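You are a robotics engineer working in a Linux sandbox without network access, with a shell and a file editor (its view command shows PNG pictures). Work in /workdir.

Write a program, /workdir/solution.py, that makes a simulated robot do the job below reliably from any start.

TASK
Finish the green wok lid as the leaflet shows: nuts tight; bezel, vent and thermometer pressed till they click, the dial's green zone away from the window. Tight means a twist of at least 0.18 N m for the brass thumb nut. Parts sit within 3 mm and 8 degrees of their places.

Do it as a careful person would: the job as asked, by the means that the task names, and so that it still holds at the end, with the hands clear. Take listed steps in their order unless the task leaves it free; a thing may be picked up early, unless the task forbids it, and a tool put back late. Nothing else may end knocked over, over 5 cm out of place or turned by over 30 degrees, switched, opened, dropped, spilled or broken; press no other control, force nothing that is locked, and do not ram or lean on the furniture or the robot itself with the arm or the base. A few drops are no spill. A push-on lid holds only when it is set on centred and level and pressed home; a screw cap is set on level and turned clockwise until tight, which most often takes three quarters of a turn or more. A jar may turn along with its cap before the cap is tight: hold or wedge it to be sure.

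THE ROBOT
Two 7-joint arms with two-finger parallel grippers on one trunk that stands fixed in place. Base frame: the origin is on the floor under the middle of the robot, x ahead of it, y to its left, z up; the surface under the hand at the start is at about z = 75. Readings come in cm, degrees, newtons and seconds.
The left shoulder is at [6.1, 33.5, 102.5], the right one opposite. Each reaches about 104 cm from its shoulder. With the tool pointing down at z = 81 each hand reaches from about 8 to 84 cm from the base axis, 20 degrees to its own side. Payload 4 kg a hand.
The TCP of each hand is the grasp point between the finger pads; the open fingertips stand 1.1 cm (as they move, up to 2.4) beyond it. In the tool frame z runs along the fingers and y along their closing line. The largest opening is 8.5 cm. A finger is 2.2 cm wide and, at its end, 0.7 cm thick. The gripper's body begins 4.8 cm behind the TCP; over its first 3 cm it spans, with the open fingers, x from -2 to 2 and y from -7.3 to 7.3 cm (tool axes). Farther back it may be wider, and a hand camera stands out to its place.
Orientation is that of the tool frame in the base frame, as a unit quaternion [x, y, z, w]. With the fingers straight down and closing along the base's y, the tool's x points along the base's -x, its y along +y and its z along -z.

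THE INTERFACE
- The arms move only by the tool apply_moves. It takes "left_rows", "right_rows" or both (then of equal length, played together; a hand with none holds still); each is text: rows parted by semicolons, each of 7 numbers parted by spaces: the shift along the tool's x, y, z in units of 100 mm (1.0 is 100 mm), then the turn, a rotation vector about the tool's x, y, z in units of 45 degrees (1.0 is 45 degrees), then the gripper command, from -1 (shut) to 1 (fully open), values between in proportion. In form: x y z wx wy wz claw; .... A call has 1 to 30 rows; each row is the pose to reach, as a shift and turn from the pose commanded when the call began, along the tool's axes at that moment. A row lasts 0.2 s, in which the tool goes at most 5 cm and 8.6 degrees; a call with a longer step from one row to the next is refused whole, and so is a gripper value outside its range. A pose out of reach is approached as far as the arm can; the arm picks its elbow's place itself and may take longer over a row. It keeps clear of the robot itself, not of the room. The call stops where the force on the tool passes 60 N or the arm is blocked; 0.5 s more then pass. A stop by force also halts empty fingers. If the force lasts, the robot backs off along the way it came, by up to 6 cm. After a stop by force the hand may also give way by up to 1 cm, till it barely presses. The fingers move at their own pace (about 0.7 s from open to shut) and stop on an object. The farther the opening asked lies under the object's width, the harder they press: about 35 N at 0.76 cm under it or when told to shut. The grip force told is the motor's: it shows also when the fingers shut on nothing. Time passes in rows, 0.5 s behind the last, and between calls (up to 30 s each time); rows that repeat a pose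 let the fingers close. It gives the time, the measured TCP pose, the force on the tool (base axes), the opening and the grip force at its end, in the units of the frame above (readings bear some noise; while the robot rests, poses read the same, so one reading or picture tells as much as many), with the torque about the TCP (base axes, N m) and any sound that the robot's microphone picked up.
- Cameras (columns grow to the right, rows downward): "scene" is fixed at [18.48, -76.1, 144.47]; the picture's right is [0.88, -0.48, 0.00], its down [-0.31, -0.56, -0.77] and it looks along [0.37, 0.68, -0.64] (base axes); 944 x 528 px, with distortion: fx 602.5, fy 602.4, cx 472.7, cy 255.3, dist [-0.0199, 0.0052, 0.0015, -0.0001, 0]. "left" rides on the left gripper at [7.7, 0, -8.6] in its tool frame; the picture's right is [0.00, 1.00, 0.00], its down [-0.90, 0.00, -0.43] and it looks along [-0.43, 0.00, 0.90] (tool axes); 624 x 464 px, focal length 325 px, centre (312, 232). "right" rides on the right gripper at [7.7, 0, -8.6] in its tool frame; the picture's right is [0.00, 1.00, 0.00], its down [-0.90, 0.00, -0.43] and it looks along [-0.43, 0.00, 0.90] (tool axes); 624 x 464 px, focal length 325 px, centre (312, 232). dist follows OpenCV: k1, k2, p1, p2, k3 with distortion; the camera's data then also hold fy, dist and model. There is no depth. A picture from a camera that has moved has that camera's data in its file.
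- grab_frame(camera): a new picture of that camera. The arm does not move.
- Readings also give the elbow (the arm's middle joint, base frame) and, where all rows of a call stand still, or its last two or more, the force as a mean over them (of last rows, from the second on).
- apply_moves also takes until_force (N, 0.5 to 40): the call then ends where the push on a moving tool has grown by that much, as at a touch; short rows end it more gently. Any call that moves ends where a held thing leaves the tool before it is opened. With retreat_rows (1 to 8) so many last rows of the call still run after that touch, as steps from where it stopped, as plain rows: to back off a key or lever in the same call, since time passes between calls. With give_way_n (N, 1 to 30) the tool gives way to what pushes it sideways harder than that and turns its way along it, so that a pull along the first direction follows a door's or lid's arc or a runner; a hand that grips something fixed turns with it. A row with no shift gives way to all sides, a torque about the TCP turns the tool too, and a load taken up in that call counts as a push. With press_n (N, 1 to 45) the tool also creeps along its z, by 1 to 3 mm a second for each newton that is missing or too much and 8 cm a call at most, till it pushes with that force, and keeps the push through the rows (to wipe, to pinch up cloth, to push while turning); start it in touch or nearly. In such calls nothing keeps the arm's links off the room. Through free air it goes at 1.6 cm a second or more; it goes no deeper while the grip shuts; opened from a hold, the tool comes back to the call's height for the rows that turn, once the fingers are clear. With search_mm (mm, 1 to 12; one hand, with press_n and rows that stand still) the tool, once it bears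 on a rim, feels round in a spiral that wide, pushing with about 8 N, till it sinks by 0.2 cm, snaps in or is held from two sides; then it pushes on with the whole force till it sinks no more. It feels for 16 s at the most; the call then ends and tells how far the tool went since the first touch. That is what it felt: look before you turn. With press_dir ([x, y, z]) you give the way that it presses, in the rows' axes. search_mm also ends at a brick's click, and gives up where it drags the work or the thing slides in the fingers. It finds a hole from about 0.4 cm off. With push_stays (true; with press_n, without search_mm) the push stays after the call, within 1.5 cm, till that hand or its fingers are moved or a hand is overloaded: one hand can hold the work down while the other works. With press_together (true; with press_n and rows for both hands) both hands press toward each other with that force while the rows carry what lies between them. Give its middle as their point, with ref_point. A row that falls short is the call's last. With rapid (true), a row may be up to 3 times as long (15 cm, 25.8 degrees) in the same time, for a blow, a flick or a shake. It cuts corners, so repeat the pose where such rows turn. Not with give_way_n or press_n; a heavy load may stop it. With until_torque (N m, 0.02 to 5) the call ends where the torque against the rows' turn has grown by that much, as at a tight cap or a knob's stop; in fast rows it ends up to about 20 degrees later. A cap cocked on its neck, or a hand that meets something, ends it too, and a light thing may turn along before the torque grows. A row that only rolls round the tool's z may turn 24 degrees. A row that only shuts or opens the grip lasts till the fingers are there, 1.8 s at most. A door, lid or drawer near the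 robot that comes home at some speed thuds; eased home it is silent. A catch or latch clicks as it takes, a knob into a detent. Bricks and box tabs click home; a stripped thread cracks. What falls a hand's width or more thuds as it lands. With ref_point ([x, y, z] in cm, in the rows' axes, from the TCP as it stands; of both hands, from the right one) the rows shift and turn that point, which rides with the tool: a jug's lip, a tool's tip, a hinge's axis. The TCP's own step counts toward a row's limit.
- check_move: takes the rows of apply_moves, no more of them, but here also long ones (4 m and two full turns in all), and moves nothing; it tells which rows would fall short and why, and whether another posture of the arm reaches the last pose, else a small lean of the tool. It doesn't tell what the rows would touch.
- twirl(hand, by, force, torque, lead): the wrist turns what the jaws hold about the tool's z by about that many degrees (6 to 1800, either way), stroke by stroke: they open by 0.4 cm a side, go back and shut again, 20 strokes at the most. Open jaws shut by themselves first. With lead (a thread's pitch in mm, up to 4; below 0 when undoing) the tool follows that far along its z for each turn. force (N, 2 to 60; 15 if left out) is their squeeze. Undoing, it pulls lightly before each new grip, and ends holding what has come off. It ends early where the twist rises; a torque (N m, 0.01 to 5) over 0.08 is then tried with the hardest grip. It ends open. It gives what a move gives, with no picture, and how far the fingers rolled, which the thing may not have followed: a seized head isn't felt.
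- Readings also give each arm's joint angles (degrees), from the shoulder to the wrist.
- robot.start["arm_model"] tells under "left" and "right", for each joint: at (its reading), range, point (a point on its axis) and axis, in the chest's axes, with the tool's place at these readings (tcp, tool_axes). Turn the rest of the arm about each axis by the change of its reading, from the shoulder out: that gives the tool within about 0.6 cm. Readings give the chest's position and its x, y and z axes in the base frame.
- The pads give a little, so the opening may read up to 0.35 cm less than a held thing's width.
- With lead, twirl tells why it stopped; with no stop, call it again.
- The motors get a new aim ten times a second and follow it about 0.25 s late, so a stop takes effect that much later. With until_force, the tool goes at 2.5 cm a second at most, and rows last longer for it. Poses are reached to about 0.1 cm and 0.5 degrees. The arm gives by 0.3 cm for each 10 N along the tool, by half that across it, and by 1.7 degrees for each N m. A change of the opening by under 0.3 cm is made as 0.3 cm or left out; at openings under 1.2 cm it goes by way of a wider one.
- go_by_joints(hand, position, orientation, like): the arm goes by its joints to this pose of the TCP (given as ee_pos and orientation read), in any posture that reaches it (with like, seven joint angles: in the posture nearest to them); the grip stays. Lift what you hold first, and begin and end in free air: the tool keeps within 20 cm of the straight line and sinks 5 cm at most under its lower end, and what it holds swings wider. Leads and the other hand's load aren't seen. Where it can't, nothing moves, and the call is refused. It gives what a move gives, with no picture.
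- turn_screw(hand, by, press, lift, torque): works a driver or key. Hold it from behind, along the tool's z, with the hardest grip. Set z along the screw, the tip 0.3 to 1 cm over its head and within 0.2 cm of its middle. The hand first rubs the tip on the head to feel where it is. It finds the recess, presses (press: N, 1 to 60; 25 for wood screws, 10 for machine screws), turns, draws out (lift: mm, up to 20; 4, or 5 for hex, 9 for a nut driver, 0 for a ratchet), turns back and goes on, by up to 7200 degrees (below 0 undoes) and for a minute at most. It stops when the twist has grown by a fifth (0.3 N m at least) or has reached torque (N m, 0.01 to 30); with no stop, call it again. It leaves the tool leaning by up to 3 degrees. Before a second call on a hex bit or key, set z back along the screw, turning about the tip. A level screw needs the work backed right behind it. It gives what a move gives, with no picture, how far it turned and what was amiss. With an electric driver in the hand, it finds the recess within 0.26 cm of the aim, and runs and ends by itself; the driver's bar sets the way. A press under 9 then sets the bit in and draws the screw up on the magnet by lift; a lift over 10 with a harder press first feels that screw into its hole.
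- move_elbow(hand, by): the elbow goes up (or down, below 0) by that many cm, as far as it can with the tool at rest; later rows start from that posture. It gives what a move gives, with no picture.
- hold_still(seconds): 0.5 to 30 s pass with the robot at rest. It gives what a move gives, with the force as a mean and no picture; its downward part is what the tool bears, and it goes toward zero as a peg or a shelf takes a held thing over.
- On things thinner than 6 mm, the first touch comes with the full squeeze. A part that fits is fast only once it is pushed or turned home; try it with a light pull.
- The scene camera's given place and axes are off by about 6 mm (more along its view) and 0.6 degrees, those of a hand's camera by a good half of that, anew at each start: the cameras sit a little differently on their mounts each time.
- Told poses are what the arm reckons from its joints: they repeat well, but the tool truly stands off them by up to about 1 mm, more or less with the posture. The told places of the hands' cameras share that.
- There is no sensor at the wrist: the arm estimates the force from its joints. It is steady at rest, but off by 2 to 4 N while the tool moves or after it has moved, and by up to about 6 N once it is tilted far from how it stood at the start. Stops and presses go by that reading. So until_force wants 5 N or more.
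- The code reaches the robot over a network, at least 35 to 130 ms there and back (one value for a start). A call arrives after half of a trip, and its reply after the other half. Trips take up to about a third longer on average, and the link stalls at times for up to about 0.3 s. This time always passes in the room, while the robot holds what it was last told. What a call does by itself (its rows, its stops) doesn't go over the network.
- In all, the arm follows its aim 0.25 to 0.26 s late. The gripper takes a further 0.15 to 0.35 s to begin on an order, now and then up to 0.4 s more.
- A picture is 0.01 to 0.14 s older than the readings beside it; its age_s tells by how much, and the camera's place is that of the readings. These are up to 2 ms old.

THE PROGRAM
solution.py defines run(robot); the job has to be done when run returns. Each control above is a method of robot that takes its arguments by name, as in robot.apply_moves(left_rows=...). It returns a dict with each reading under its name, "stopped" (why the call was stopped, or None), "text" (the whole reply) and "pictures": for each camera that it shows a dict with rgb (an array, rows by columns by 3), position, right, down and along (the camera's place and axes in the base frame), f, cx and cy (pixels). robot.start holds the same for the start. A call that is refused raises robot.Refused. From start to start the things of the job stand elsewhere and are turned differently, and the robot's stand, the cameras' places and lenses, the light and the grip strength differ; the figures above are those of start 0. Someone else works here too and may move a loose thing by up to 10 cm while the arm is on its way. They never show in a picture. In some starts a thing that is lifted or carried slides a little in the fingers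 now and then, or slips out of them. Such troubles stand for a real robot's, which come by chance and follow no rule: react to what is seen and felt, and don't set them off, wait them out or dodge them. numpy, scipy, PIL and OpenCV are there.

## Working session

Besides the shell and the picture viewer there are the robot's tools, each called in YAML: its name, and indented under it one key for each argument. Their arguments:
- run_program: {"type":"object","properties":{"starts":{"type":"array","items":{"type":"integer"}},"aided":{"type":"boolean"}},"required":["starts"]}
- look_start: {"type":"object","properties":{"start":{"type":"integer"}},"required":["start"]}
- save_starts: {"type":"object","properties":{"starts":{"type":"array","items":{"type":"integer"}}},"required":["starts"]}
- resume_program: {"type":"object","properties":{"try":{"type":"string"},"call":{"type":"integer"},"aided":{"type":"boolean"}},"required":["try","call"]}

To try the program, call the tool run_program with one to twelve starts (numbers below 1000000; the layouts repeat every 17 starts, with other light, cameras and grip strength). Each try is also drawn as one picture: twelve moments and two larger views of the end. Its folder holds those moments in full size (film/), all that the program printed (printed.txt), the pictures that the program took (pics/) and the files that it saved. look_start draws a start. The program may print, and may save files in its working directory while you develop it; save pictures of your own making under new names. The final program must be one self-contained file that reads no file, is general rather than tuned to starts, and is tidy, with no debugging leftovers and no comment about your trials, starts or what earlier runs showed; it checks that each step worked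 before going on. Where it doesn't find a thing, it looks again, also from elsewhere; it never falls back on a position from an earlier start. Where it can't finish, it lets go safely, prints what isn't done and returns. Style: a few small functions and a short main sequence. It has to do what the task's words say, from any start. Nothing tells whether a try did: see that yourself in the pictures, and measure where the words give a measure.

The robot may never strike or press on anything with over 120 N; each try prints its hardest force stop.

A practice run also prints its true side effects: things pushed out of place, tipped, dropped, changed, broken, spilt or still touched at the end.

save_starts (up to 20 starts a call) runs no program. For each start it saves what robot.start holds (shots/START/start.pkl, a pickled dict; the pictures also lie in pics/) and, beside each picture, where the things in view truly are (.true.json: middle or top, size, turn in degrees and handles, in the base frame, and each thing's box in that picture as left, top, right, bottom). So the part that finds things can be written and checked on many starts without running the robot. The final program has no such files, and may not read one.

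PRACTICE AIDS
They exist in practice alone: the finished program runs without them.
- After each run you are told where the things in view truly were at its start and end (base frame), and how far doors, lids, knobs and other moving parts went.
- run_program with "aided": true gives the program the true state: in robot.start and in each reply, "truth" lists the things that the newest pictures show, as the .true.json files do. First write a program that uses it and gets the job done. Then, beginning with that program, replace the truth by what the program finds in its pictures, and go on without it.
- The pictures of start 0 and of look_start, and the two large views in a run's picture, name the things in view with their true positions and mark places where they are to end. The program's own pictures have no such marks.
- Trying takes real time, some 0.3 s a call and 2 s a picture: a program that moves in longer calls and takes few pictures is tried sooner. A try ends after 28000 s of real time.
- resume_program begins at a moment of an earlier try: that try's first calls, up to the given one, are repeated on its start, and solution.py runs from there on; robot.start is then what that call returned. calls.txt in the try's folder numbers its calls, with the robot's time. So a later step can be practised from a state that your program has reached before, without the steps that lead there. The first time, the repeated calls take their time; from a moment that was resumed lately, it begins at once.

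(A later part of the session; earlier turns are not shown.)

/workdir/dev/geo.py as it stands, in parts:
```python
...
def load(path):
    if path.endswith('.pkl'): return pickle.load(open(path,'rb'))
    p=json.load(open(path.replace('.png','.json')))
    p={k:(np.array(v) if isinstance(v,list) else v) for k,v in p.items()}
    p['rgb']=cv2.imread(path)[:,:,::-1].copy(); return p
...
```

```bash
cd /workdir; python3 /tmp/swivel.py | head -60; cat dev/lib.py; cat dev/head.py
```

```text
[[-175.0, 175.0], [-126.0, 126.0], [-175.0, 175.0], [2.0, 145.0], [-175.0, 175.0], [-117.0, 117.0], [-175.0, 175.0]]
21381
010_start2 240 l sw -62 from -34 w [ 50. -38.  13.] reach/slope/bend/roll [ 65.  55.  55. 116.] [ 15  69 -67  57  85  81  96]  elb z 118
011_start0 270 r sw 63 from 49 w [ 39. -35.  30.] reach/slope/bend/roll [60. 31. 78. 42.] [ 78  50  85  73 -51  97  -5]  elb z 129
011_start0 276 r sw 63 from 54 w [ 63. -15.  14.] reach/slope/bend/roll [ 66.  56.  62. 109.] [ 35  68  70  54 -85  88 -90]  elb z 118
011_start4 165 l sw -66 from -45 w [ 49. -40.  12.] reach/slope/bend/roll [ 65.  55.  55. 114.] [ 16  71 -71  57  89  83  94]  elb z 117
011_start4 189 l sw -66 from -43 w [ 49. -40.  12.] reach/slope/bend/roll [ 65.  55.  55. 115.] [ 16  71 -71  57  88  83  94]  elb z 117
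011_start4 213 l sw -67 from -45 w [ 49. -40.  13.] reach/slope/bend/roll [ 65.  55.  55. 114.] [ 16  71 -72  57  90  84  94]  elb z 117
011_start4 237 l sw -67 from -47 w [ 50. -40.  13.] reach/slope/bend/roll [ 65.  55.  56. 115.] [ 16  71 -72  56  90  84  95]  elb z 117
015_start34 189 l sw 110 from -7 w [ 22. -44.  14.] reach/slope/bend/roll [51. 36. 39. 97.] [ 101   88  117   96  -88   88 -176] SHORT elb z 103
016_start53 103 r sw -68 from -15 w [ 55. -37.   1.] reach/slope/bend/roll [  66.   67.   55. -102.] [ 13  82 -69  53  27  44  61]  elb z 109
016_start53 124 r sw -73 from -11 w [ 56. -37.  -0.] reach/slope/bend/roll [  67.   70.   59. -102.] [ 14  85 -73  48  31  50  64]  elb z 107
016_start53 144 r sw -76 from -19 w [ 58. -38.  -0.] reach/slope/bend/roll [ 69.  74.  66. -99.] [ 17  87 -75  39  30  59  70]  elb z 105
016_start53 164 r sw -74 from -21 w [ 55. -37.  -0.] reach/slope/bend/roll [  66.   68.   55. -102.] [ 13  85 -74  52  34  46  58]  elb z 107
016_start53 184 r sw -77 from -16 w [ 54. -37.  -0.] reach/slope/bend/roll [  66.   67.   53. -103.] [ 12  86 -77  54  40  45  54]  elb z 106
016_start62 327 r sw -75 from -35 w [ 55. -34.  -1.] reach/slope/bend/roll [  65.   67.   86. -133.] [  9  86 -75  56  29  81  95]  elb z 106
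016_start62 347 r sw -64 from -26 w [ 57. -38.  -2.] reach/slope/bend/roll [  69.   74.   97. -133.] [ 18  84 -63  42  18  92 109]  elb z 107
017_start68 153 r sw -74 from -33 w [ 60. -36.  -2.] reach/slope/bend/roll [  70.   77.   97. -125.] [ 17  88 -73  35  25  92 102]  elb z 105
017_start68 254 l sw -82 from -25 w [ 59. -33.  -2.] reach/slope/bend/roll [ 68.  72. 103. 146.] [ 10  90 -81  46  37 104 111]  elb z 103
017_start68 272 l sw -76 from -40 w [ 70. -12.   9.] reach/slope/bend/roll [72. 72. 84. 93.] [  0  81 -76  24  29  81  77]  elb z 110
017_start68 633 l sw -100 from -17 w [ 54. -42.  -5.] reach/slope/bend/roll [ 69.  76.  63. 108.] [ 21  98 -98  42  48  54  66]  elb z 97
017_start68 651 r sw 112 from -1 w [ 18. -41.  11.] reach/slope/bend/roll [ 46.  35.  39. -68.] [ 107   93  117  107  -88   78 -175] SHORT elb z 100
017_start68 676 r sw 104 from 50 w [ 18. -42.  11.] reach/slope/bend/roll [ 46.  35.  39. -68.] [ 109   88  111  106  -85   70 -175] SHORT elb z 103
017_start68 701 r sw 103 from 48 w [ 18. -40.  11.] reach/slope/bend/roll [ 45.  34.  39. -67.] [ 109   87  111  108  -84   70 -175] SHORT elb z 104
017_start69 119 l sw -62 from -12 w [62. -9.  3.] reach/slope/bend/roll [ 63.  60.  57. 104.] [-16  76 -65  63  31  51  60]  elb z 113
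017_start70 217 l sw -64 from -40 w [ 51. -38.  12.] reach/slope/bend/roll [ 65.  55.  55. 116.] [ 14  70 -69  57  87  82  96]  elb z 117
017_start70 241 l sw -68 from -47 w [ 51. -38.  12.] reach/slope/bend/roll [ 65.  55.  55. 116.] [ 14  72 -73  56  90  84  96]  elb z 116
017_start70 247 l sw -61 from -56 w [41. 10. 30.] reach/slope/bend/roll [52. 18. 71. 15.] [-60  47 -90  90  47  90 -29]  elb z 132
017_start70 265 l sw -69 from -52 w [ 50. -39.  12.] reach/slope/bend/roll [ 64.  54.  54. 116.] [ 14  72 -74  58  91  84  95]  elb z 116
017_start70 542 l sw -65 from -29 w [ 61. -26.  22.] reach/slope/bend/roll [ 70.  56.  87. 111.] [  8  66 -69  37  60  98  92]  elb z 120
017_start70 547 l sw -61 from -45 w [ 61. -26.  20.] reach/slope/bend/roll [69. 56. 84. 53.] [  7  66 -66  40  57  94  33]  elb z 120
017_start72 241 l sw -73 from -13 w [58.  8.  0.] reach/slope/bend/roll [ 58.  59.  67. 130.] [-37  82 -74  74  28  55  77]  elb z 109
017_start72 266 r sw -71 from -35 w [ 68. -15.   8.] reach/slope/bend/roll [ 70.  69.  77. -96.] [ -1  80 -72  33  22  71  75]  elb z 110
017_start73 271 r sw 62 from 45 w [ 62. -27.  13.] reach/slope/bend/roll [ 69.  61.  62. 122.] [  42   70   68   45  -84   82 -105]  elb z 116
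017_start73 294 r sw 60 from 46 w [ 62. -28.  12.] reach/slope/bend/roll [ 69.  62.  62. 122.] [  42   70   66   45  -83   82 -105]  elb z 116
017_start73 357 r sw 61 from 49 w [ 40. -30.  30.] reach/slope/bend/roll [58. 28. 76. 37.] [ 76  48  86  79 -49  95   2]  elb z 130
017_start73 363 r sw 64 from 52 w [ 61. -28.  13.] reach/slope/bend/roll [ 69.  62.  61. 121.] [  43   71   70   45  -87   83 -104]  elb z 116
017_start73 450 r sw 70 from 48 w [ 49. -13.  11.] reach/slope/bend/roll [52. 40. 47. 95.] [ 54  67  83  94 -68  82 -43]  elb z 118
017_start73 485 l sw -69 from -37 w [ 42. -38.  12.] reach/slope/bend/roll [58. 46. 57. 98.] [ 11  69 -77  77  66  82  56]  elb z 118
017_start73 508 r sw 60 from 59 w [40. -2. 30.] reach/slope/bend/roll [50. 15. 69.  4.] [ 56  43  98  98 -43  90  44]  elb z 133
017_start73 519 l sw -60 from -58 w [ 60. -22.  19.] reach/slope/bend/roll [67. 53. 78. -4.] [  0  65 -66  49  56  90 -28]  elb z 121
017_start73 548 l sw -60 from -40 w [ 43. -38.  15.] reach/slope/bend/roll [59. 44. 62. 80.] [ 12  63 -70  74  79  94  56]  elb z 122
017_start73 552 l sw -71 from -59 w [ 55. -26.  18.] reach/slope/bend/roll [63. 48. 69. 85.] [ -1  68 -79  62  66  91  51]  elb z 119
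017_start73 586 r sw 61 from 52 w [38. 20. 27.] reach/slope/bend/roll [51. 20. 66.  0.] [ 20  47  92  95 -47  88  47]  elb z 131
017_start73 587 l sw -61 from -41 w [ 33. -53.  18.] reach/slope/bend/roll [65. 50. 73. 32.] [ 35  64 -68  58  56  87   3] SHORT elb z 121
017_start73 601 r sw 69 from 57 w [ 41. -18.  30.] reach/slope/bend/roll [53. 20. 72. 23.] [ 70  50  99  90 -50  97  26]  elb z 129
017_start75 367 l sw -61 from -27 w [ 63. -25.  13.] reach/slope/bend/roll [69. 62. 77. 93.] [  6  72 -64  41  59  88  73]  elb z 116
017_start75 626 r sw -60 from -59 w [70. -6. 10.] reach/slope/bend/roll [ 71.  68.  78. -85.] [ -7  76 -61  32  49  84  68]  elb z 113
017_start77 475 r sw 81 from 41 w [ 56. -32.  21.] reach/slope/bend/roll [68. 52. 78. 24.] [  53   69   89   50  106 -100 -175]  elb z 117
017_start78 212 r sw -61 from -26 w [ 56. -31.  -6.] reach/slope/bend/roll [  65.   71.   92. -137.] [  8  84 -60  57   7  80 108]  elb z 107
017_start79 210 r sw -70 from -36 w [ 49. -47.   5.] reach/slope/bend/roll [  68.   66.   78. -113.] [ 26  80 -71  46  39  79  84]  elb z 110
017_start81 378 r sw -64 from -36 w [ 69. -10.  16.] reach/slope/bend/roll [  72.   66.  101. -113.] [ -2  73 -65  26  29 100  98]  elb z 115
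017_start81 439 r sw -88 from -41 w [ 53. -44.  -2.] reach/slope/bend/roll [  69.   74.   81. -116.] [ 22  92 -87  42  40  77  83]  elb z 102
017_start81 486 l sw -71 from -53 w [ 62. -23.  16.] reach/slope/bend/roll [68. 58. 76. 86.] [  2  72 -75  43  48  82  58]  elb z 116
017_start81 517 r sw -60 from -46 w [ 66. -12.  10.] reach/slope/bend/roll [  68.   62.   65. -137.] [ -7  73 -63  45  68  80 116]  elb z 115
017_start81 523 r sw -61 from -59 w [ 66. -12.   9.] reach/slope/bend/roll [  68.   63.   64. -138.] [ -7  74 -63  45  68  79 117]  elb z 115
017_start82 126 l sw -60 from -11 w [67. -4.  5.] reach/slope/bend/roll [ 67.  65.  83. 114.] [-14  77 -62  47  24  81  88]  elb z 112
017_start82 265 l sw -74 from -35 w [ 65. -19.  10.] reach/slope/bend/roll [68. 63. 66. 94.] [ -2  78 -76  44  30  60  62]  elb z 112
017_start84 801 l sw -84 from -29 w [40. 22. -5.] reach/slope/bend/roll [ 46.  54.  59. 144.] [-69  91 -80 102  56  26  32]  elb z 102
018_start100 144 r sw -69 from -30 w [ 55. -40.  -2.] reach/slope/bend/roll [  68.   72.   88. -126.] [ 18  85 -68  46  21  81  98]  elb z 107
import sys, glob, pickle, types, time
sys.path.insert(0,'/workdir/dev')
import geo
from geo import load, sheet, gam
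for f in sorted(glob.glob('/workdir/src/[a-y]_*.py')): exec(compile(open(f).read(),f,'exec'))
np.set_printoptions(precision=3, suppress=True, linewidth=170)
def mounts(start):
    return {s:calibrate(start['pictures'][s],start[s+'_opening'])[0] for s in ('left','right')}
def view_of(p,M,side=None):
    if 'p' in p: tool=pose(p['p'],p['R'])
    else: tool=pose(p['position'],np.c_[p['right'],p['down'],p['along']])@inverse(MOUNT)
    v=View(p,tool,M[p.get('side',side)],p.get('w',8.5)); v.raw=p['rgb']; return v
def crop(v,X,hw,hh,z,items=(),g=.7):
    u=np.round(v.project(np.asarray(X,float))).astype(int); im=cv2.copyMakeBorder(v.raw,300,300,300,300,0); u=np.clip(u,-100,700)
    c=gam(cv2.resize(im[300+u[1]-hh:300+u[1]+hh,300+u[0]-hw:300+u[0]+hw],None,fx=z,fy=z,interpolation=cv2.INTER_CUBIC),g)
    for sh,T in items:
        for q in v.project(visible_edges(sh,T,v)[:,:3]): cv2.circle(c,tuple(np.round((q-u+[hw,hh]+.5)*z-.5).astype(int).tolist()),1 if z>2.2 else 0,(255,0,255),-1)
    return c
import os
if os.path.exists('/workdir/v/a.png'): os.remove('/workdir/v/a.png')
def run_views(run):
    f=open(f'/workdir/runs/{run}/views.pkl','rb'); out=[]
    files=[p for p in sorted(glob.glob(f'/workdir/runs/{run}/pics/*.png'),key=lambda p:int(os.path.basename(p).split('_')[0])) if not os.path.basename(p).startswith('000')]
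    while True:
        try: m=pickle.load(f)
        except Exception: break
        m['file']=files[len(out)]; out.append(m)
    return out
def mview(m):
    rgb=cv2.imread(m['file'])[:,:,::-1].copy()
    v=View(dict(rgb=rgb,f=m['f'],cx=m['c'][0],cy=m['c'][1]),m['tool'],m['mount'],m['opening']); v.raw=rgb; v.meta=m; return v
def over(v,items,others=(),g=.7,z=1):
    im=gam(cv2.resize(v.raw,None,fx=z,fy=z,interpolation=cv2.INTER_CUBIC),g)
    for sh,T in items:
        for q in v.project(visible_edges(sh,T,v,others)[:,:3]): cv2.circle(im,tuple(np.round((q+.5)*z-.5).astype(int).tolist()),0,(255,0,255),-1)
    return im
NAMES={'orange window seal':'seal','window pane':'pane','heat shield':'shield','beech lid bar':'bar','white heat washer':'washer','black lid post':'post','window bezel':'bezel','black vent grommet':'grommet','red steam valve':'valve','lid thermometer':'thermometer','brass thumb nut':'nut'}
def true_pose(t):
    n=NAMES[t['name']]; R=turn(UP,t['yaw'])@turn([1,0,0],t['tilt'] if t['tilt']>170 else 0)
    return n,pose(np.array(t['centre'])-R@[0,0,SHAPES[n].height/2],R)
def dataset(s,pat='*'):
    d=f'/workdir/runs/006_start{s}/'; M=mounts(load(d+'start.pkl')); out=[]
    for f in sorted(glob.glob(d+pat+'.pkl')):
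        b=os.path.basename(f)[:-4]
        if b in('start','truth'): continue
        v=view_of(load(f),M); v.name=b; out.append(v)
    return out,load(d+'truth.pkl')
DS=(17,19,23,24,25,27,29,30)
def fixtures(T):
    l=[t for t in T if t['name']=='green wok lid'][0]; lid=pose([*l['centre'][:2],75],turn(UP,l['yaw']))
    sh=[t for t in T if t['name']=='heat shield'][0]; o=np.round((np.array(sh['centre'])-[75.8,-31.5,76.2])/5)*5
    lf=[t for t in T if t['name']=='wok lid leaflet'][0]
    return [Thing('lid',lid),Thing('board',pose(o+[65.2,19.5,75])),Thing('leaflet',pose([lf['centre'][0]-7.5,lf['centre'][1],75],turn(UP,lf['yaw']+90)))]
import json
class R:
    def __init__(s,st): s.start=st
def world(s):
    st=load(f'shots/{s}/start.pkl'); T={}
    for f in glob.glob(f'shots/{s}/pics/*.true.json'):
        for t in json.load(open(f))['things']: T[t['name'],tuple(t['centre'])]=t
    T=list(T.values())
    if not any(t['name']=='wok lid leaflet' for t in T): T.append(dict(name='wok lid leaflet',centre=[89,-6,0],yaw=-90))
    arms=[Arm(R(st),sd) for sd in('left','right')]
    fix=fixtures(T); parts=[Thing(*true_pose(t)) for t in T if t['name'] in NAMES]
    for p in parts:
        if p.name=='shield': fix.append(Thing('stand',p.where)); p.where[2,3]=76.2
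        elif p.name in('seal','pane'): p.where[2,3]=76.8
        else: p.where=ways_to_lie(p.shape,p.where,Relief(fix[:2]))[-1]
    if s==13:
        g=[p for p in parts if p.name=='grommet'][0]; g.where=resting(g.shape,turn(UP,30)@turn([1,0,0],90),g.middle,Relief([]))
    return arms,fix,parts
def note(*a): print(*a)
def fmt(T): return '%s ax%s h%.1f' % (T[:3, 3].round(2), (T[:2, 2] * 57.3).round(1), heading(T[:3, 0]))
def bench_of(run, lid, done):
    b=Bench(R(load(f'/workdir/runs/{run}/start.pkl'))); b.done=STEPS[:done]; b.lid=Thing('lid',pose([*lid[:2],75],turn(UP,lid[2])),1,b.assembly); return b
import pickle, time
np.set_printoptions(precision=2, suppress=True, linewidth=200)
LOG = open('log.txt', 'w', buffering=1)
VIEWS = open('views.pkl', 'wb')
NV = [0]
def note(*a):
    print(*a, file=LOG)
def fmt(T): return '%s ax%s h%.1f' % (T[:3, 3], T[:2, 2] * 57.3, heading(T[:3, 0]))
class Proxy:
    def __init__(s, robot):
        s.r, s.start, s.Refused, s.truth, s.n = robot, robot.start, robot.Refused, {}, 0
        s.last = None; s.seen(robot.start)
        pickle.dump({k: v for k, v in robot.start.items()}, open('start.pkl', 'wb'))
    def seen(s, r):
        if r.get('truth'): s.last = r['truth']
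    def __getattr__(s, name):
        def f(**kw):
            s.n += 1
            r = getattr(s.r, name)(**kw); s.seen(r)
            side = kw.get('hand') or kw.get('camera') or ('left' if 'left_rows' in kw else 'right')
            o = {k: (v.count(';') + 1 if k.endswith('rows') and isinstance(v, str) else np.round(v, 2).tolist() if isinstance(v, (list, float)) else v) for k, v in kw.items()}
            if name == 'grab_frame': note('  #%d look %s v%d' % (s.n, side, NV[0])); return r
            if side + '_ee_pos' not in r: note('  #%d' % s.n, name, r['text'][:300]); return r
            g = lambda k: np.array(r[side + '_' + k])
            extra = [l for l in r['text'].split('\n') if l and not l.startswith(('left_', 'right_', 'time', 'chest', 'truth'))]
            note('  #%d t%.0f' % (s.n, r['time']), name[:5], *['%s=%s' % kv for kv in o.items() if kv[0] not in ('position', 'orientation')], g('ee_pos'), 'F', g('contact_force').round(0), 'Tz %.2f' % g('torque')[2], 'w%.2f/%.0f' % (g('opening'), g('grasp_force')), 'q', g('joint angles').round(0).astype(int), '|', r['stopped'] or '', ' '.join(extra)[:400])
            return r
        return f
_look = Arm.look
def look(self):
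    v = _look(self); v.index = NV[0]; NV[0] += 1
    pickle.dump(dict(call=self.robot.n, side=self.side, tool=v.tool, mount=v.mount, opening=v.opening, f=v.focal, c=v.centre, load=self.load and (self.load.name, self.load.held), truth=getattr(self.robot, 'last', None)), VIEWS); VIEWS.flush()
    return v
Arm.look = look
_run = run
def run(robot):
    _run(Proxy(robot))Exception ignored on flushing sys.stdout:
BrokenPipeError: [Errno 32] Broken pipe
```

```bash
cd /workdir; cat > /tmp/sw2.py <<'E'
import pickle, numpy as np
np.set_printoptions(precision=0,suppress=True,linewidth=200)
rows=pickle.load(open('/tmp/sw.pkl','rb'))
prev=None
seen=set()
for i,r in enumerate(rows):
    w=r[5]
    if w[0]<30 and w[1]<-18:
        key=(r[0],r[2],tuple((w//4).astype(int)))
        if key in seen: continue
        seen.add(key)
        print(r[0],r[1],r[2][0],'sw %.0f from %.0f'%r[3:5],'w',w,np.round(r[6]),r[7].astype(int),'SHORT'*r[8])
E
python3 /tmp/sw2.py | head -150
```

```text
010_start2 150 l sw -33 from -34 w [ 24. -48.  10.] [54. 45. 49. 80.] [ 40  52 -42  86  64  67  60] 
011_start13 102 r sw -29 from -37 w [ 18. -46.   4.] [ 49.  46.  48. -56.] [ 47  52 -36  97  70  67  41] 
011_start13 104 r sw -28 from -29 w [ 17. -46.   3.] [ 49.  47.  46. -51.] [ 48  53 -34  98  73  66  38] 
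011_start16 57 r sw -23 from -24 w [ 30. -62.   8.] [69. 66. 64. 37.] [ 57  67 -23  43  30  65 -46] 
011_start16 60 r sw -25 from -25 w [ 29. -62.  10.] [69. 65. 66. 36.] [ 57  66 -25  42  31  68 -46] 
011_start7 427 r sw -14 from 0 w [ 28. -60.  17.] [ 69.  58.  89. -41.] [ 60  58 -14  44  19  89  36] 
011_start7 428 r sw -15 from -14 w [ 16. -50.   9.] [ 53.  45.  39. -96.] [ 61  46 -19  89  53  46  84] 
012_start0 163 r sw -41 from -36 w [ 24. -56.   9.] [ 62.  54.  66. -70.] [ 47  62 -46  66  64  83  52] 
012_start0 173 l sw 1 from -1 w [ 28. -49.   7.] [ 57.  50.  46. -86.] [ 61  49   3  81  23  45 -84] 
012_start0 176 l sw 4 from 3 w [ 28. -48.   4.] [ 56.  53.  43. -93.] [ 63  52   6  83  25  41 -88] 
012_start0 178 l sw 3 from 4 w [ 27. -49.   8.] [ 56.  49.  47. -88.] [ 63  48   5  82  24  45 -85] 
012_start0 180 l sw -28 from -25 w [ 23. -51.  10.] [57. 47. 52. 80.] [ 47  52 -34  80  58  65  64] 
012_start10 154 l sw -11 from 4 w [ 28. -26.   9.] [40. 32. 39. 57.] [ 29  33 -19 117  53  46  47] 
012_start10 196 l sw -24 from 5 w [ 25. -60.  11.] [66. 58. 70. 43.] [ 57  60 -26  54  24  71  31] 
012_start10 198 l sw -25 from -24 w [ 25. -60.   8.] [65. 60. 65. 43.] [ 57  62 -26  56  25  67  30] 
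012_start11 157 l sw -16 from 2 w [ 21. -52.  11.] [ 57.  47.  44. -21.] [ 57  48 -20  80  25  46 -36] 
012_start11 159 l sw -16 from -16 w [ 21. -52.   8.] [ 57.  49.  42. -22.] [ 57  50 -19  81  26  44 -37] 
012_start11 160 l sw -15 from -16 w [ 21. -52.   6.] [ 56.  51.  39. -21.] [ 58  52 -18  82  27  41 -37] 
012_start14 193 l sw -33 from -19 w [ 30. -48.   9.] [58. 49. 49. 97.] [ 38  55 -40  78  59  64  76] 
012_start14 195 l sw -33 from -33 w [ 30. -48.   8.] [57. 50. 46. 95.] [ 38  56 -39  79  61  61  74] 
012_start15 193 l sw -38 from -23 w [ 29. -61.   9.] [69. 64. 73. 88.] [ 53  68 -39  44  57  81  76] 
012_start15 195 l sw -37 from -38 w [ 29. -61.   7.] [68. 65. 70. 88.] [ 53  69 -38  45  57  78  75] 
012_start15 245 l sw -44 from -8 w [ 26. -52.  11.] [59. 49. 57. 77.] [ 39  59 -51  74  46  68  47] 
012_start2 300 r sw -23 from -12 w [ 24. -52.   9.] [ 58.  49.  60. -70.] [ 50  52 -28  77  50  69  56] 
012_start4 276 r sw -21 from -10 w [ 24. -52.   8.] [ 58.  50.  60. -68.] [ 52  52 -25  78  49  68  56] 
012_start9 213 l sw -28 from -13 w [ 20. -49.  10.] [53. 44. 48. 83.] [ 47  49 -36  88  56  61  64] 
012_start9 215 l sw -28 from -28 w [ 19. -49.   7.] [53. 46. 44. 82.] [ 48  51 -35  90  58  58  62] 
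012_start9 216 l sw -27 from -28 w [ 20. -48.   5.] [53. 48. 42. 80.] [ 48  53 -33  90  59  56  60] 
012_start9 218 l sw -27 from -27 w [ 20. -48.   9.] [53. 44. 47. 83.] [ 47  49 -35  89  56  60  64] 
015_start34 146 r sw -40 from -34 w [ 24. -57.   9.] [ 63.  55.  67. -70.] [ 48  62 -45  64  63  83  53] 
015_start34 156 l sw 1 from -1 w [ 29. -48.  17.] [ 59.  42.  60. -80.] [ 60  41   3  76  17  59 -78] 
015_start34 176 l sw 30 from 3 w [ 26. -62.  -1.] [  67.   70.   90. -128.] [  79   72   34   51   14   82 -115] 
015_start34 179 l sw 30 from 31 w [ 27. -62.  -5.] [  67.   74.   88. -130.] [  78   76   33   50   13   80 -117] 
015_start34 189 l sw 110 from -7 w [ 22. -44.  14.] [51. 36. 39. 97.] [ 101   88  117   96  -88   88 -176] SHORT
015_start34 215 r sw -19 from -21 w [ 28. -46.   8.] [55. 47. 37. 68.] [ 45  49 -24  85  50  45 -85] 
015_start34 217 r sw -19 from -19 w [ 27. -47.   6.] [54. 49. 35. 69.] [ 46  51 -23  86  51  43 -86] 
015_start34 224 r sw -41 from -34 w [ 24. -57.   9.] [ 62.  54.  66. -71.] [ 48  62 -46  65  64  83  53] 
015_start36 375 l sw -5 from -44 w [ 23. -50.   3.] [55. 52. 52. 61.] [62 52 -5 85 53 54 58] 
015_start36 381 l sw -6 from -5 w [ 23. -50.   4.] [55. 51. 52. 62.] [61 51 -6 85 53 54 59] 
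015_start38 282 r sw -27 from -15 w [ 23. -52.   9.] [ 58.  49.  60. -68.] [ 49  53 -32  78  54  71  53] 
015_start40 219 l sw 1 from 6 w [ 29. -35.  19.] [ 49.  28.  50. -83.] [ 53  27   4  98  23  49 -81] 
015_start40 223 l sw 1 from 1 w [ 29. -35.  16.] [ 48.  31.  45. -85.] [ 53  30   4 101  24  44 -82] 
015_start40 224 l sw 3 from 1 w [ 29. -35.  11.] [ 47.  36.  37. -91.] [ 54  35   6 104  26  35 -86] 
015_start42 220 l sw -25 from -4 w [ 22. -63.  10.] [ 68.  63.  55. -37.] [ 62  64 -25  47  39  58 -48] 
015_start42 222 l sw -24 from -25 w [ 23. -63.   7.] [ 68.  65.  53. -38.] [ 62  66 -24  48  39  56 -49] 
015_start42 301 l sw -17 from -8 w [ 29. -47.  11.] [ 57.  45.  54. -88.] [  46   47  -22   81   19   55 -102] 
015_start42 303 l sw -16 from -17 w [ 29. -47.   8.] [ 56.  48.  50. -89.] [  47   50  -20   82   20   51 -103] 
015_start47 98 r sw -28 from -35 w [ 20. -61.   4.] [ 64.  62.  77. -55.] [ 60  65 -29  59  56  86  44] 
015_start47 103 r sw -28 from -27 w [ 19. -61.   5.] [ 64.  61.  77. -57.] [ 61  64 -29  59  55  86  46] 
015_start50 57 r sw -24 from -5 w [ 30. -62.  10.] [69. 65. 68. 36.] [ 57  66 -24  41  30  69 -45] 
015_start50 59 r sw -25 from -24 w [ 30. -62.   7.] [69. 67. 65. 36.] [ 57  68 -24  42  30  66 -46] 
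015_start50 301 r sw -30 from -19 w [ 20. -54.   9.] [ 58.  50.  62. -65.] [ 51  55 -36  76  56  75  49] 
016_start51 114 r sw 16 from -7 w [ 30. -56.  -5.] [ 63.  69.  73. 127.] [  70   69   19   64   50   63 -122] 
016_start51 117 r sw 17 from 16 w [ 30. -56. -10.] [ 64.  74.  71. 130.] [  70   74   19   62   49   61 -124] 
016_start51 129 r sw -28 from -20 w [ 23. -57.   9.] [ 62.  55.  67. -70.] [ 54  58 -31  65  52  76  57] 
016_start51 131 r sw -23 from -28 w [ 18. -57.   3.] [ 59.  57.  62. -59.] [ 60  59 -25  74  66  74  50] 
016_start51 133 r sw -22 from -23 w [ 18. -56.   1.] [ 59.  58.  59. -57.] [ 60  60 -24  76  68  71  48] 
016_start51 134 r sw -22 from -22 w [ 18. -56.  -1.] [ 59.  60.  58. -55.] [ 60  62 -23  76  69  70  47] 
016_start61 135 l sw -15 from 0 w [ 28. -26.   9.] [39. 31. 39. 56.] [ 24  34 -26 117  57  49  43] 
016_start61 159 l sw -22 from 1 w [ 23. -55.  11.] [60. 51. 49.  3.] [ 54  53 -26  71  26  51 -14] 
016_start61 161 l sw -22 from -22 w [ 23. -55.   8.] [60. 53. 46.  3.] [ 55  55 -25  72  27  48 -15] 
016_start61 305 l sw 3 from -31 w [ 15. -45.  21.] [ 51.  29.  57. -63.] [ 77  28   8  94  -3  57 -59] 
016_start62 157 l sw -21 from 1 w [ 22. -51.  11.] [57. 46. 44.  5.] [ 52  49 -26  80  26  46 -15] 
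016_start62 159 l sw -20 from -21 w [ 23. -51.   8.] [56. 49. 40.  4.] [ 52  51 -24  82  27  42 -16] 
016_start62 294 l sw -8 from -18 w [ 10. -38.   4.] [40. 40. 55. 25.] [ 68  40 -10 117  50  59  20] 
016_start62 297 l sw -8 from -8 w [  9. -38.  -1.] [39. 46. 49. 19.] [ 70  46  -9 118  55  53  14] 
016_start62 301 l sw -3 from -8 w [ 28. -36.  20.] [50. 28. 55.  6.] [48 28 -5 96  3 55  4] 
016_start62 320 r sw -34 from -15 w [  7. -48.   3.] [ 49.  47.  61. -38.] [ 56  55 -42  98  67  84  21] 
016_start62 323 r sw -36 from -36 w [  7. -48.  -1.] [ 49.  51.  58. -34.] [ 57  60 -41  98  70  82  17] 
016_start62 340 r sw -27 from -33 w [ 16. -58.   3.] [ 60.  58.  72. -52.] [ 61  61 -29  71  62  84  41] 
016_start62 343 r sw -26 from -27 w [ 15. -58.  -1.] [ 60.  61.  67. -50.] [ 62  64 -28  72  64  80  39] 
016_start63 337 r sw -11 from -5 w [ 24. -60.   9.] [ 65.  58.  70. -72.] [ 63  58 -11  58  36  72  67] 
016_start64 112 r sw -33 from -37 w [ 15. -59.   5.] [ 61.  57.  69. -72.] [ 59  62 -36  69  67  84  59] 
016_start64 114 r sw -32 from -33 w [ 14. -57.   2.] [ 59.  58.  62. -70.] [ 59  63 -35  74  70  79  57] 
016_start64 116 r sw -33 from -32 w [ 14. -58.  -0.] [ 60.  60.  62. -67.] [ 59  65 -35  73  72  79  55] 
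016_start65 118 l sw -17 from -10 w [ 26. -36.   9.] [45. 36. 36. 75.] [ 37  39 -25 106  60  47  62] 
016_start65 269 r sw 10 from 5 w [ 26. -45.   7.] [53. 46. 37. 84.] [ 69  46  16  91  13  33 -69] 
016_start65 272 r sw 12 from 11 w [ 26. -45.   4.] [52. 49. 34. 90.] [ 70  49  17  92  14  29 -72] 
016_start65 277 r sw -16 from -5 w [ 24. -53.   9.] [ 59.  51.  62. -69.] [ 56  52 -18  74  43  67  60] 
016_start66 107 l sw -24 from -26 w [ 23. -38.  10.] [45. 36. 49. 52.] [ 35  41 -36 106  54  63  34] 
016_start66 235 l sw -12 from -1 w [ 26. -52.  10.] [ 59.  49.  57. -83.] [ 56  49 -14  76  12  57 -92] 
016_start66 239 l sw -11 from -11 w [ 26. -52.   6.] [ 58.  53.  52. -84.] [ 57  53 -12  77  13  52 -92] 
017_start68 146 r sw -33 from -16 w [ 12. -53.   3.] [ 54.  51.  64. -46.] [ 56  58 -39  87  68  84  31] 
017_start68 149 r sw -32 from -33 w [ 12. -53.  -1.] [ 54.  56.  61. -41.] [ 57  62 -36  87  70  81  27] 
017_start68 162 r sw -28 from -18 w [ 22. -58.  10.] [ 63.  55.  69. -71.] [ 55  58 -31  64  52  78  58] 
017_start68 164 r sw -21 from -28 w [ 20. -60.   4.] [ 64.  60.  74. -60.] [ 62  62 -22  62  58  82  52] 
017_start68 166 r sw -20 from -21 w [ 19. -60.   1.] [ 63.  62.  70. -55.] [ 63  64 -21  65  60  78  47] 
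017_start68 169 r sw -20 from -20 w [ 18. -60.  -0.] [ 63.  64.  69. -54.] [ 64  65 -20  65  61  77  46] 
017_start68 219 r sw 32 from 5 w [ 30. -56.  -5.] [ 63.  69.  73. 127.] [  77   72   35   64   33   57 -113] 
017_start68 260 l sw -44 from -81 w [ 17. -42.  10.] [46. 37. 43. 67.] [ 33  52 -58 103  74  74  42] 
017_start68 264 l sw -41 from -33 w [ 12. -42.   4.] [43. 42. 45. 40.] [ 42  55 -51 109  87  80  30] 
017_start68 268 l sw -40 from -40 w [ 12. -41.  -1.] [43. 48. 43. 33.] [ 44  60 -47 110  92  78  26] 
017_start68 473 r sw 27 from 2 w [ 21. -66.  -6.] [ 70.  79. 101. 130.] [  81   79   30   41   21   93 -121] 
017_start68 475 r sw 27 from 27 w [ 20. -66.  -7.] [ 70.  80. 100. 131.] [  82   80   30   41   21   92 -122] 
017_start68 476 r sw 27 from 27 w [ 20. -66.  -8.] [ 70.  81. 100. 131.] [  82   81   30   41   21   92 -122] 
017_start68 646 l sw -38 from -27 w [ 27. -35.  10.] [45. 35. 47. 56.] [ 19  48 -53 106  65  72  31] 
017_start68 651 r sw 112 from -1 w [ 18. -41.  11.] [ 46.  35.  39. -68.] [ 107   93  117  107  -88   78 -175] SHORT
017_start68 721 r sw 28 from 28 w [ 17. -42.   4.] [ 46.  44.  37. -52.] [ 94  49  40 107  28  15  89] 
017_start68 725 r sw 31 from 30 w [ 17. -43.  -1.] [ 47.  50.  38. -44.] [ 94  56  40 105  26  14  84] 
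017_start69 406 l sw -44 from -55 w [ 16. -45.   9.] [49. 39. 46. 68.] [ 38  54 -57  98  72  76  43] 
017_start69 443 l sw -44 from -53 w [ 16. -45.   9.] [49. 40. 47. 67.] [ 38  54 -56  98  72  76  43] 
017_start69 477 l sw -43 from -21 w [ 19. -36.   9.] [41. 33. 36. 66.] [ 24  49 -60 113  76  70  41] 
017_start70 271 l sw -54 from -52 w [ 25. -37.   9.] [45. 37. 37. 74.] [ 17  59 -68 105  84  80  49] 
017_start72 254 l sw -31 from -27 w [ 27. -28.   9.] [40. 32. 50. 37.] [ 13  42 -48 115  53  68  12] 
017_start72 259 r sw -34 from -8 w [ 15. -70.   3.] [ 72.  77.  98. -61.] [ 72  78 -31  28  63 103  54] 
017_start72 262 r sw -36 from -36 w [ 16. -70.  -1.] [ 72.  80.  95. -58.] [ 71  81 -33  28  65 100  51] 
017_start72 503 r sw -41 from -32 w [ 24. -52.   9.] [ 58.  50.  60. -68.] [ 42  59 -48  76  66  80  48] 
017_start72 532 l sw 14 from 5 w [ 18. -65.  -1.] [  67.   71.   61. -103.] [ 80  70  17  50  40  54 -98] 
017_start72 536 l sw 16 from 15 w [ 18. -65.  -5.] [  68.   74.   59. -107.] [  81   74   19   49   41   52 -101] 
017_start72 546 l sw -3 from -22 w [ 26. -33.  13.] [  44.   30.   15. -113.] [  48   30   -4  109  -46   14 -116] 
017_start72 547 l sw 31 from -3 w [ 18. -40.  14.] [ 46.  31.  25. 115.] [ 100   39   52  106  -41   25 -173] SHORT
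017_start72 568 l sw -12 from -4 w [ 13. -58.   3.] [59. 57. 68. 54.] [ 71  57 -13  74  53  73  48] 
017_start72 570 l sw -12 from -12 w [ 11. -57.   1.] [58. 58. 63. 53.] [ 72  58 -13  78  56  68  47] 
017_start72 571 l sw -12 from -12 w [ 11. -57.  -2.] [58. 60. 62. 52.] [ 72  60 -12  78  57  67  46] 
017_start72 581 l sw -15 from -47 w [ 16. -53.   8.] [56. 48. 55. 73.] [ 63  49 -18  82  46  61  63] 
017_start75 429 l sw -53 from -29 w [ 26. -41.  13.] [51. 37. 58. 59.] [ 22  56 -67  94  68  90  30] 
017_start78 565 l sw -51 from -30 w [ 28. -26.   9.] [40. 31. 39. 56.] [  0  54 -69 116  76  80  28] 
017_start78 734 l sw -45 from -31 w [ 26. -60.  10.] [ 66.  59.  69. -48.] [ 50  66 -48  54  44  76 -69] 
017_start78 737 l sw -43 from -44 w [ 25. -60.   6.] [ 65.  61.  63. -48.] [ 51  68 -46  56  45  71 -70] 
017_start78 739 l sw -44 from -43 w [ 25. -60.  11.] [ 66.  58.  68. -48.] [ 51  65 -47  54  43  75 -69] 
017_start79 231 l sw -22 from -7 w [ 29. -27.   6.] [40. 36. 41. 22.] [ 19  41 -33 115  67  58   8] 
017_start79 249 l sw -44 from -23 w [ 25. -56.  11.] [62. 52. 62. 84.] [ 45  61 -50  66  45  71  58] 
017_start79 251 l sw -44 from -44 w [ 24. -56.   8.] [62. 55. 59. 83.] [ 46  64 -49  66  47  69  56] 
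017_start79 254 l sw -44 from -44 w [ 24. -56.  10.] [62. 53. 62. 83.] [ 46  62 -49  66  45  71  57] 
017_start79 294 l sw -36 from -11 w [ 18. -57.  10.] [61. 51. 50. -2.] [ 53  58 -42  69  44  58 -28] 
017_start79 296 l sw -35 from -36 w [ 19. -57.   8.] [61. 54. 46. -3.] [ 53  60 -40  70  44  54 -30] 
017_start81 415 r sw -8 from -19 w [ 26. -61.   0.] [ 66.  67.  69. 112.] [  64   67   -7   55   62   71 -115] 
017_start81 417 r sw -7 from -8 w [ 26. -60.  -2.] [ 66.  69.  67. 115.] [  64   69   -6   55   62   69 -117] 
017_start81 418 r sw -8 from -7 w [ 26. -60.  -5.] [ 66.  71.  66. 117.] [  64   71   -6   55   62   68 -119] 
017_start81 432 r sw -41 from -48 w [ 16. -33.   4.] [ 37.  38.  48. -27.] [ 28  53 -54 121  77  84  10] 
017_start81 435 r sw -43 from -42 w [ 17. -34.  -1.] [ 38.  46.  45. -19.] [ 30  60 -50 120  82  83   5] 
017_start81 445 r sw -55 from -89 w [ 17. -56.   9.] [  59.   51.   46. -103.] [ 46  66 -62  74  83  76  79] 
017_start82 502 r sw 8 from 5 w [ 25. -45.   6.] [52. 46. 36. 95.] [ 69  46  13  93  28  31 -84] 
017_start82 504 r sw 14 from 8 w [ 22. -45.   3.] [ 50.  48.  35. 110.] [ 76  49  20  97  31  26 -92] 
017_start82 507 r sw 12 from 14 w [ 22. -45.   6.] [ 51.  45.  37. 104.] [ 76  45  19  96  30  29 -89] 
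017_start82 510 r sw -22 from -11 w [ 23. -54.   9.] [ 59.  50.  62. -69.] [ 53  53 -26  74  49  70  57] 
017_start84 56 r sw -25 from -5 w [ 30. -62.   9.] [70. 66. 67. 36.] [ 57  67 -25  40  31  69 -45] 
018_start100 136 r sw -30 from -10 w [  9. -54.   3.] [ 55.  53.  62. -51.] [ 61  58 -35  84  69  80  38] 
018_start100 140 r sw -31 from -30 w [ 10. -54.  -1.] [ 55.  57.  58. -47.] [ 61  62 -34  85  72  77  34] 
018_start100 150 r sw -37 from -70 w [ 17. -48.  10.] [ 52.  41.  38. -97.] [ 43  51 -48  92  72  61  74] 
018_start100 154 r sw -2 from -32 w [ 17. -67.   4.] [ 69.  69.  90. 109.] [  76   68    1   44   35   89 -109] 
018_start100 157 r sw -1 from -1 w [ 16. -67.  -2.] [ 69.  74.  90. 111.] [  77   73    2   43   35   88 -111] 
018_start100 218 l sw -15 from -13 w [ 23. -62.   0.] [  66.   68.   77. -120.] [  64   68  -14   54   62   82 -124] 
018_start100 220 l sw -14 from -15 w [ 24. -62.  -3.] [  66.   71.   77. -122.] [  64   71  -13   53   62   81 -126] 
018_start100 222 l sw -13 from -14 w [ 23. -62.  -5.] [  66.   73.   76. -123.] [  65   73  -12   53   63   80 -127] 
018_start100 239 r sw -37 from -27 w [ 13. -59.   3.] [ 60.  58.  66. -59.] [ 59  64 -40  71  75  86  46] 
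018_start100 242 r sw -36 from -36 w [ 13. -59.  -1.] [ 60.  62.  64. -54.] [ 60  68 -38  71  76  83  42] 
018_start89 131 r sw -5 from -5 w [  8. -60.  -4.] [ 61.  65.  66. 117.] [  80   65   -4   70   75   68 -119] 
018_start89 134 r sw -5 from -6 w [  9. -62. -10.] [ 63.  72.  68. 118.] [  80   72   -3   64   74   69 -120] 
018_start89 138 r sw -6 from -6 w [  9. -62.  -1.] [ 62.  63.  71. 112.] [  79   63   -5   66   72   73 -114] SHORT
```

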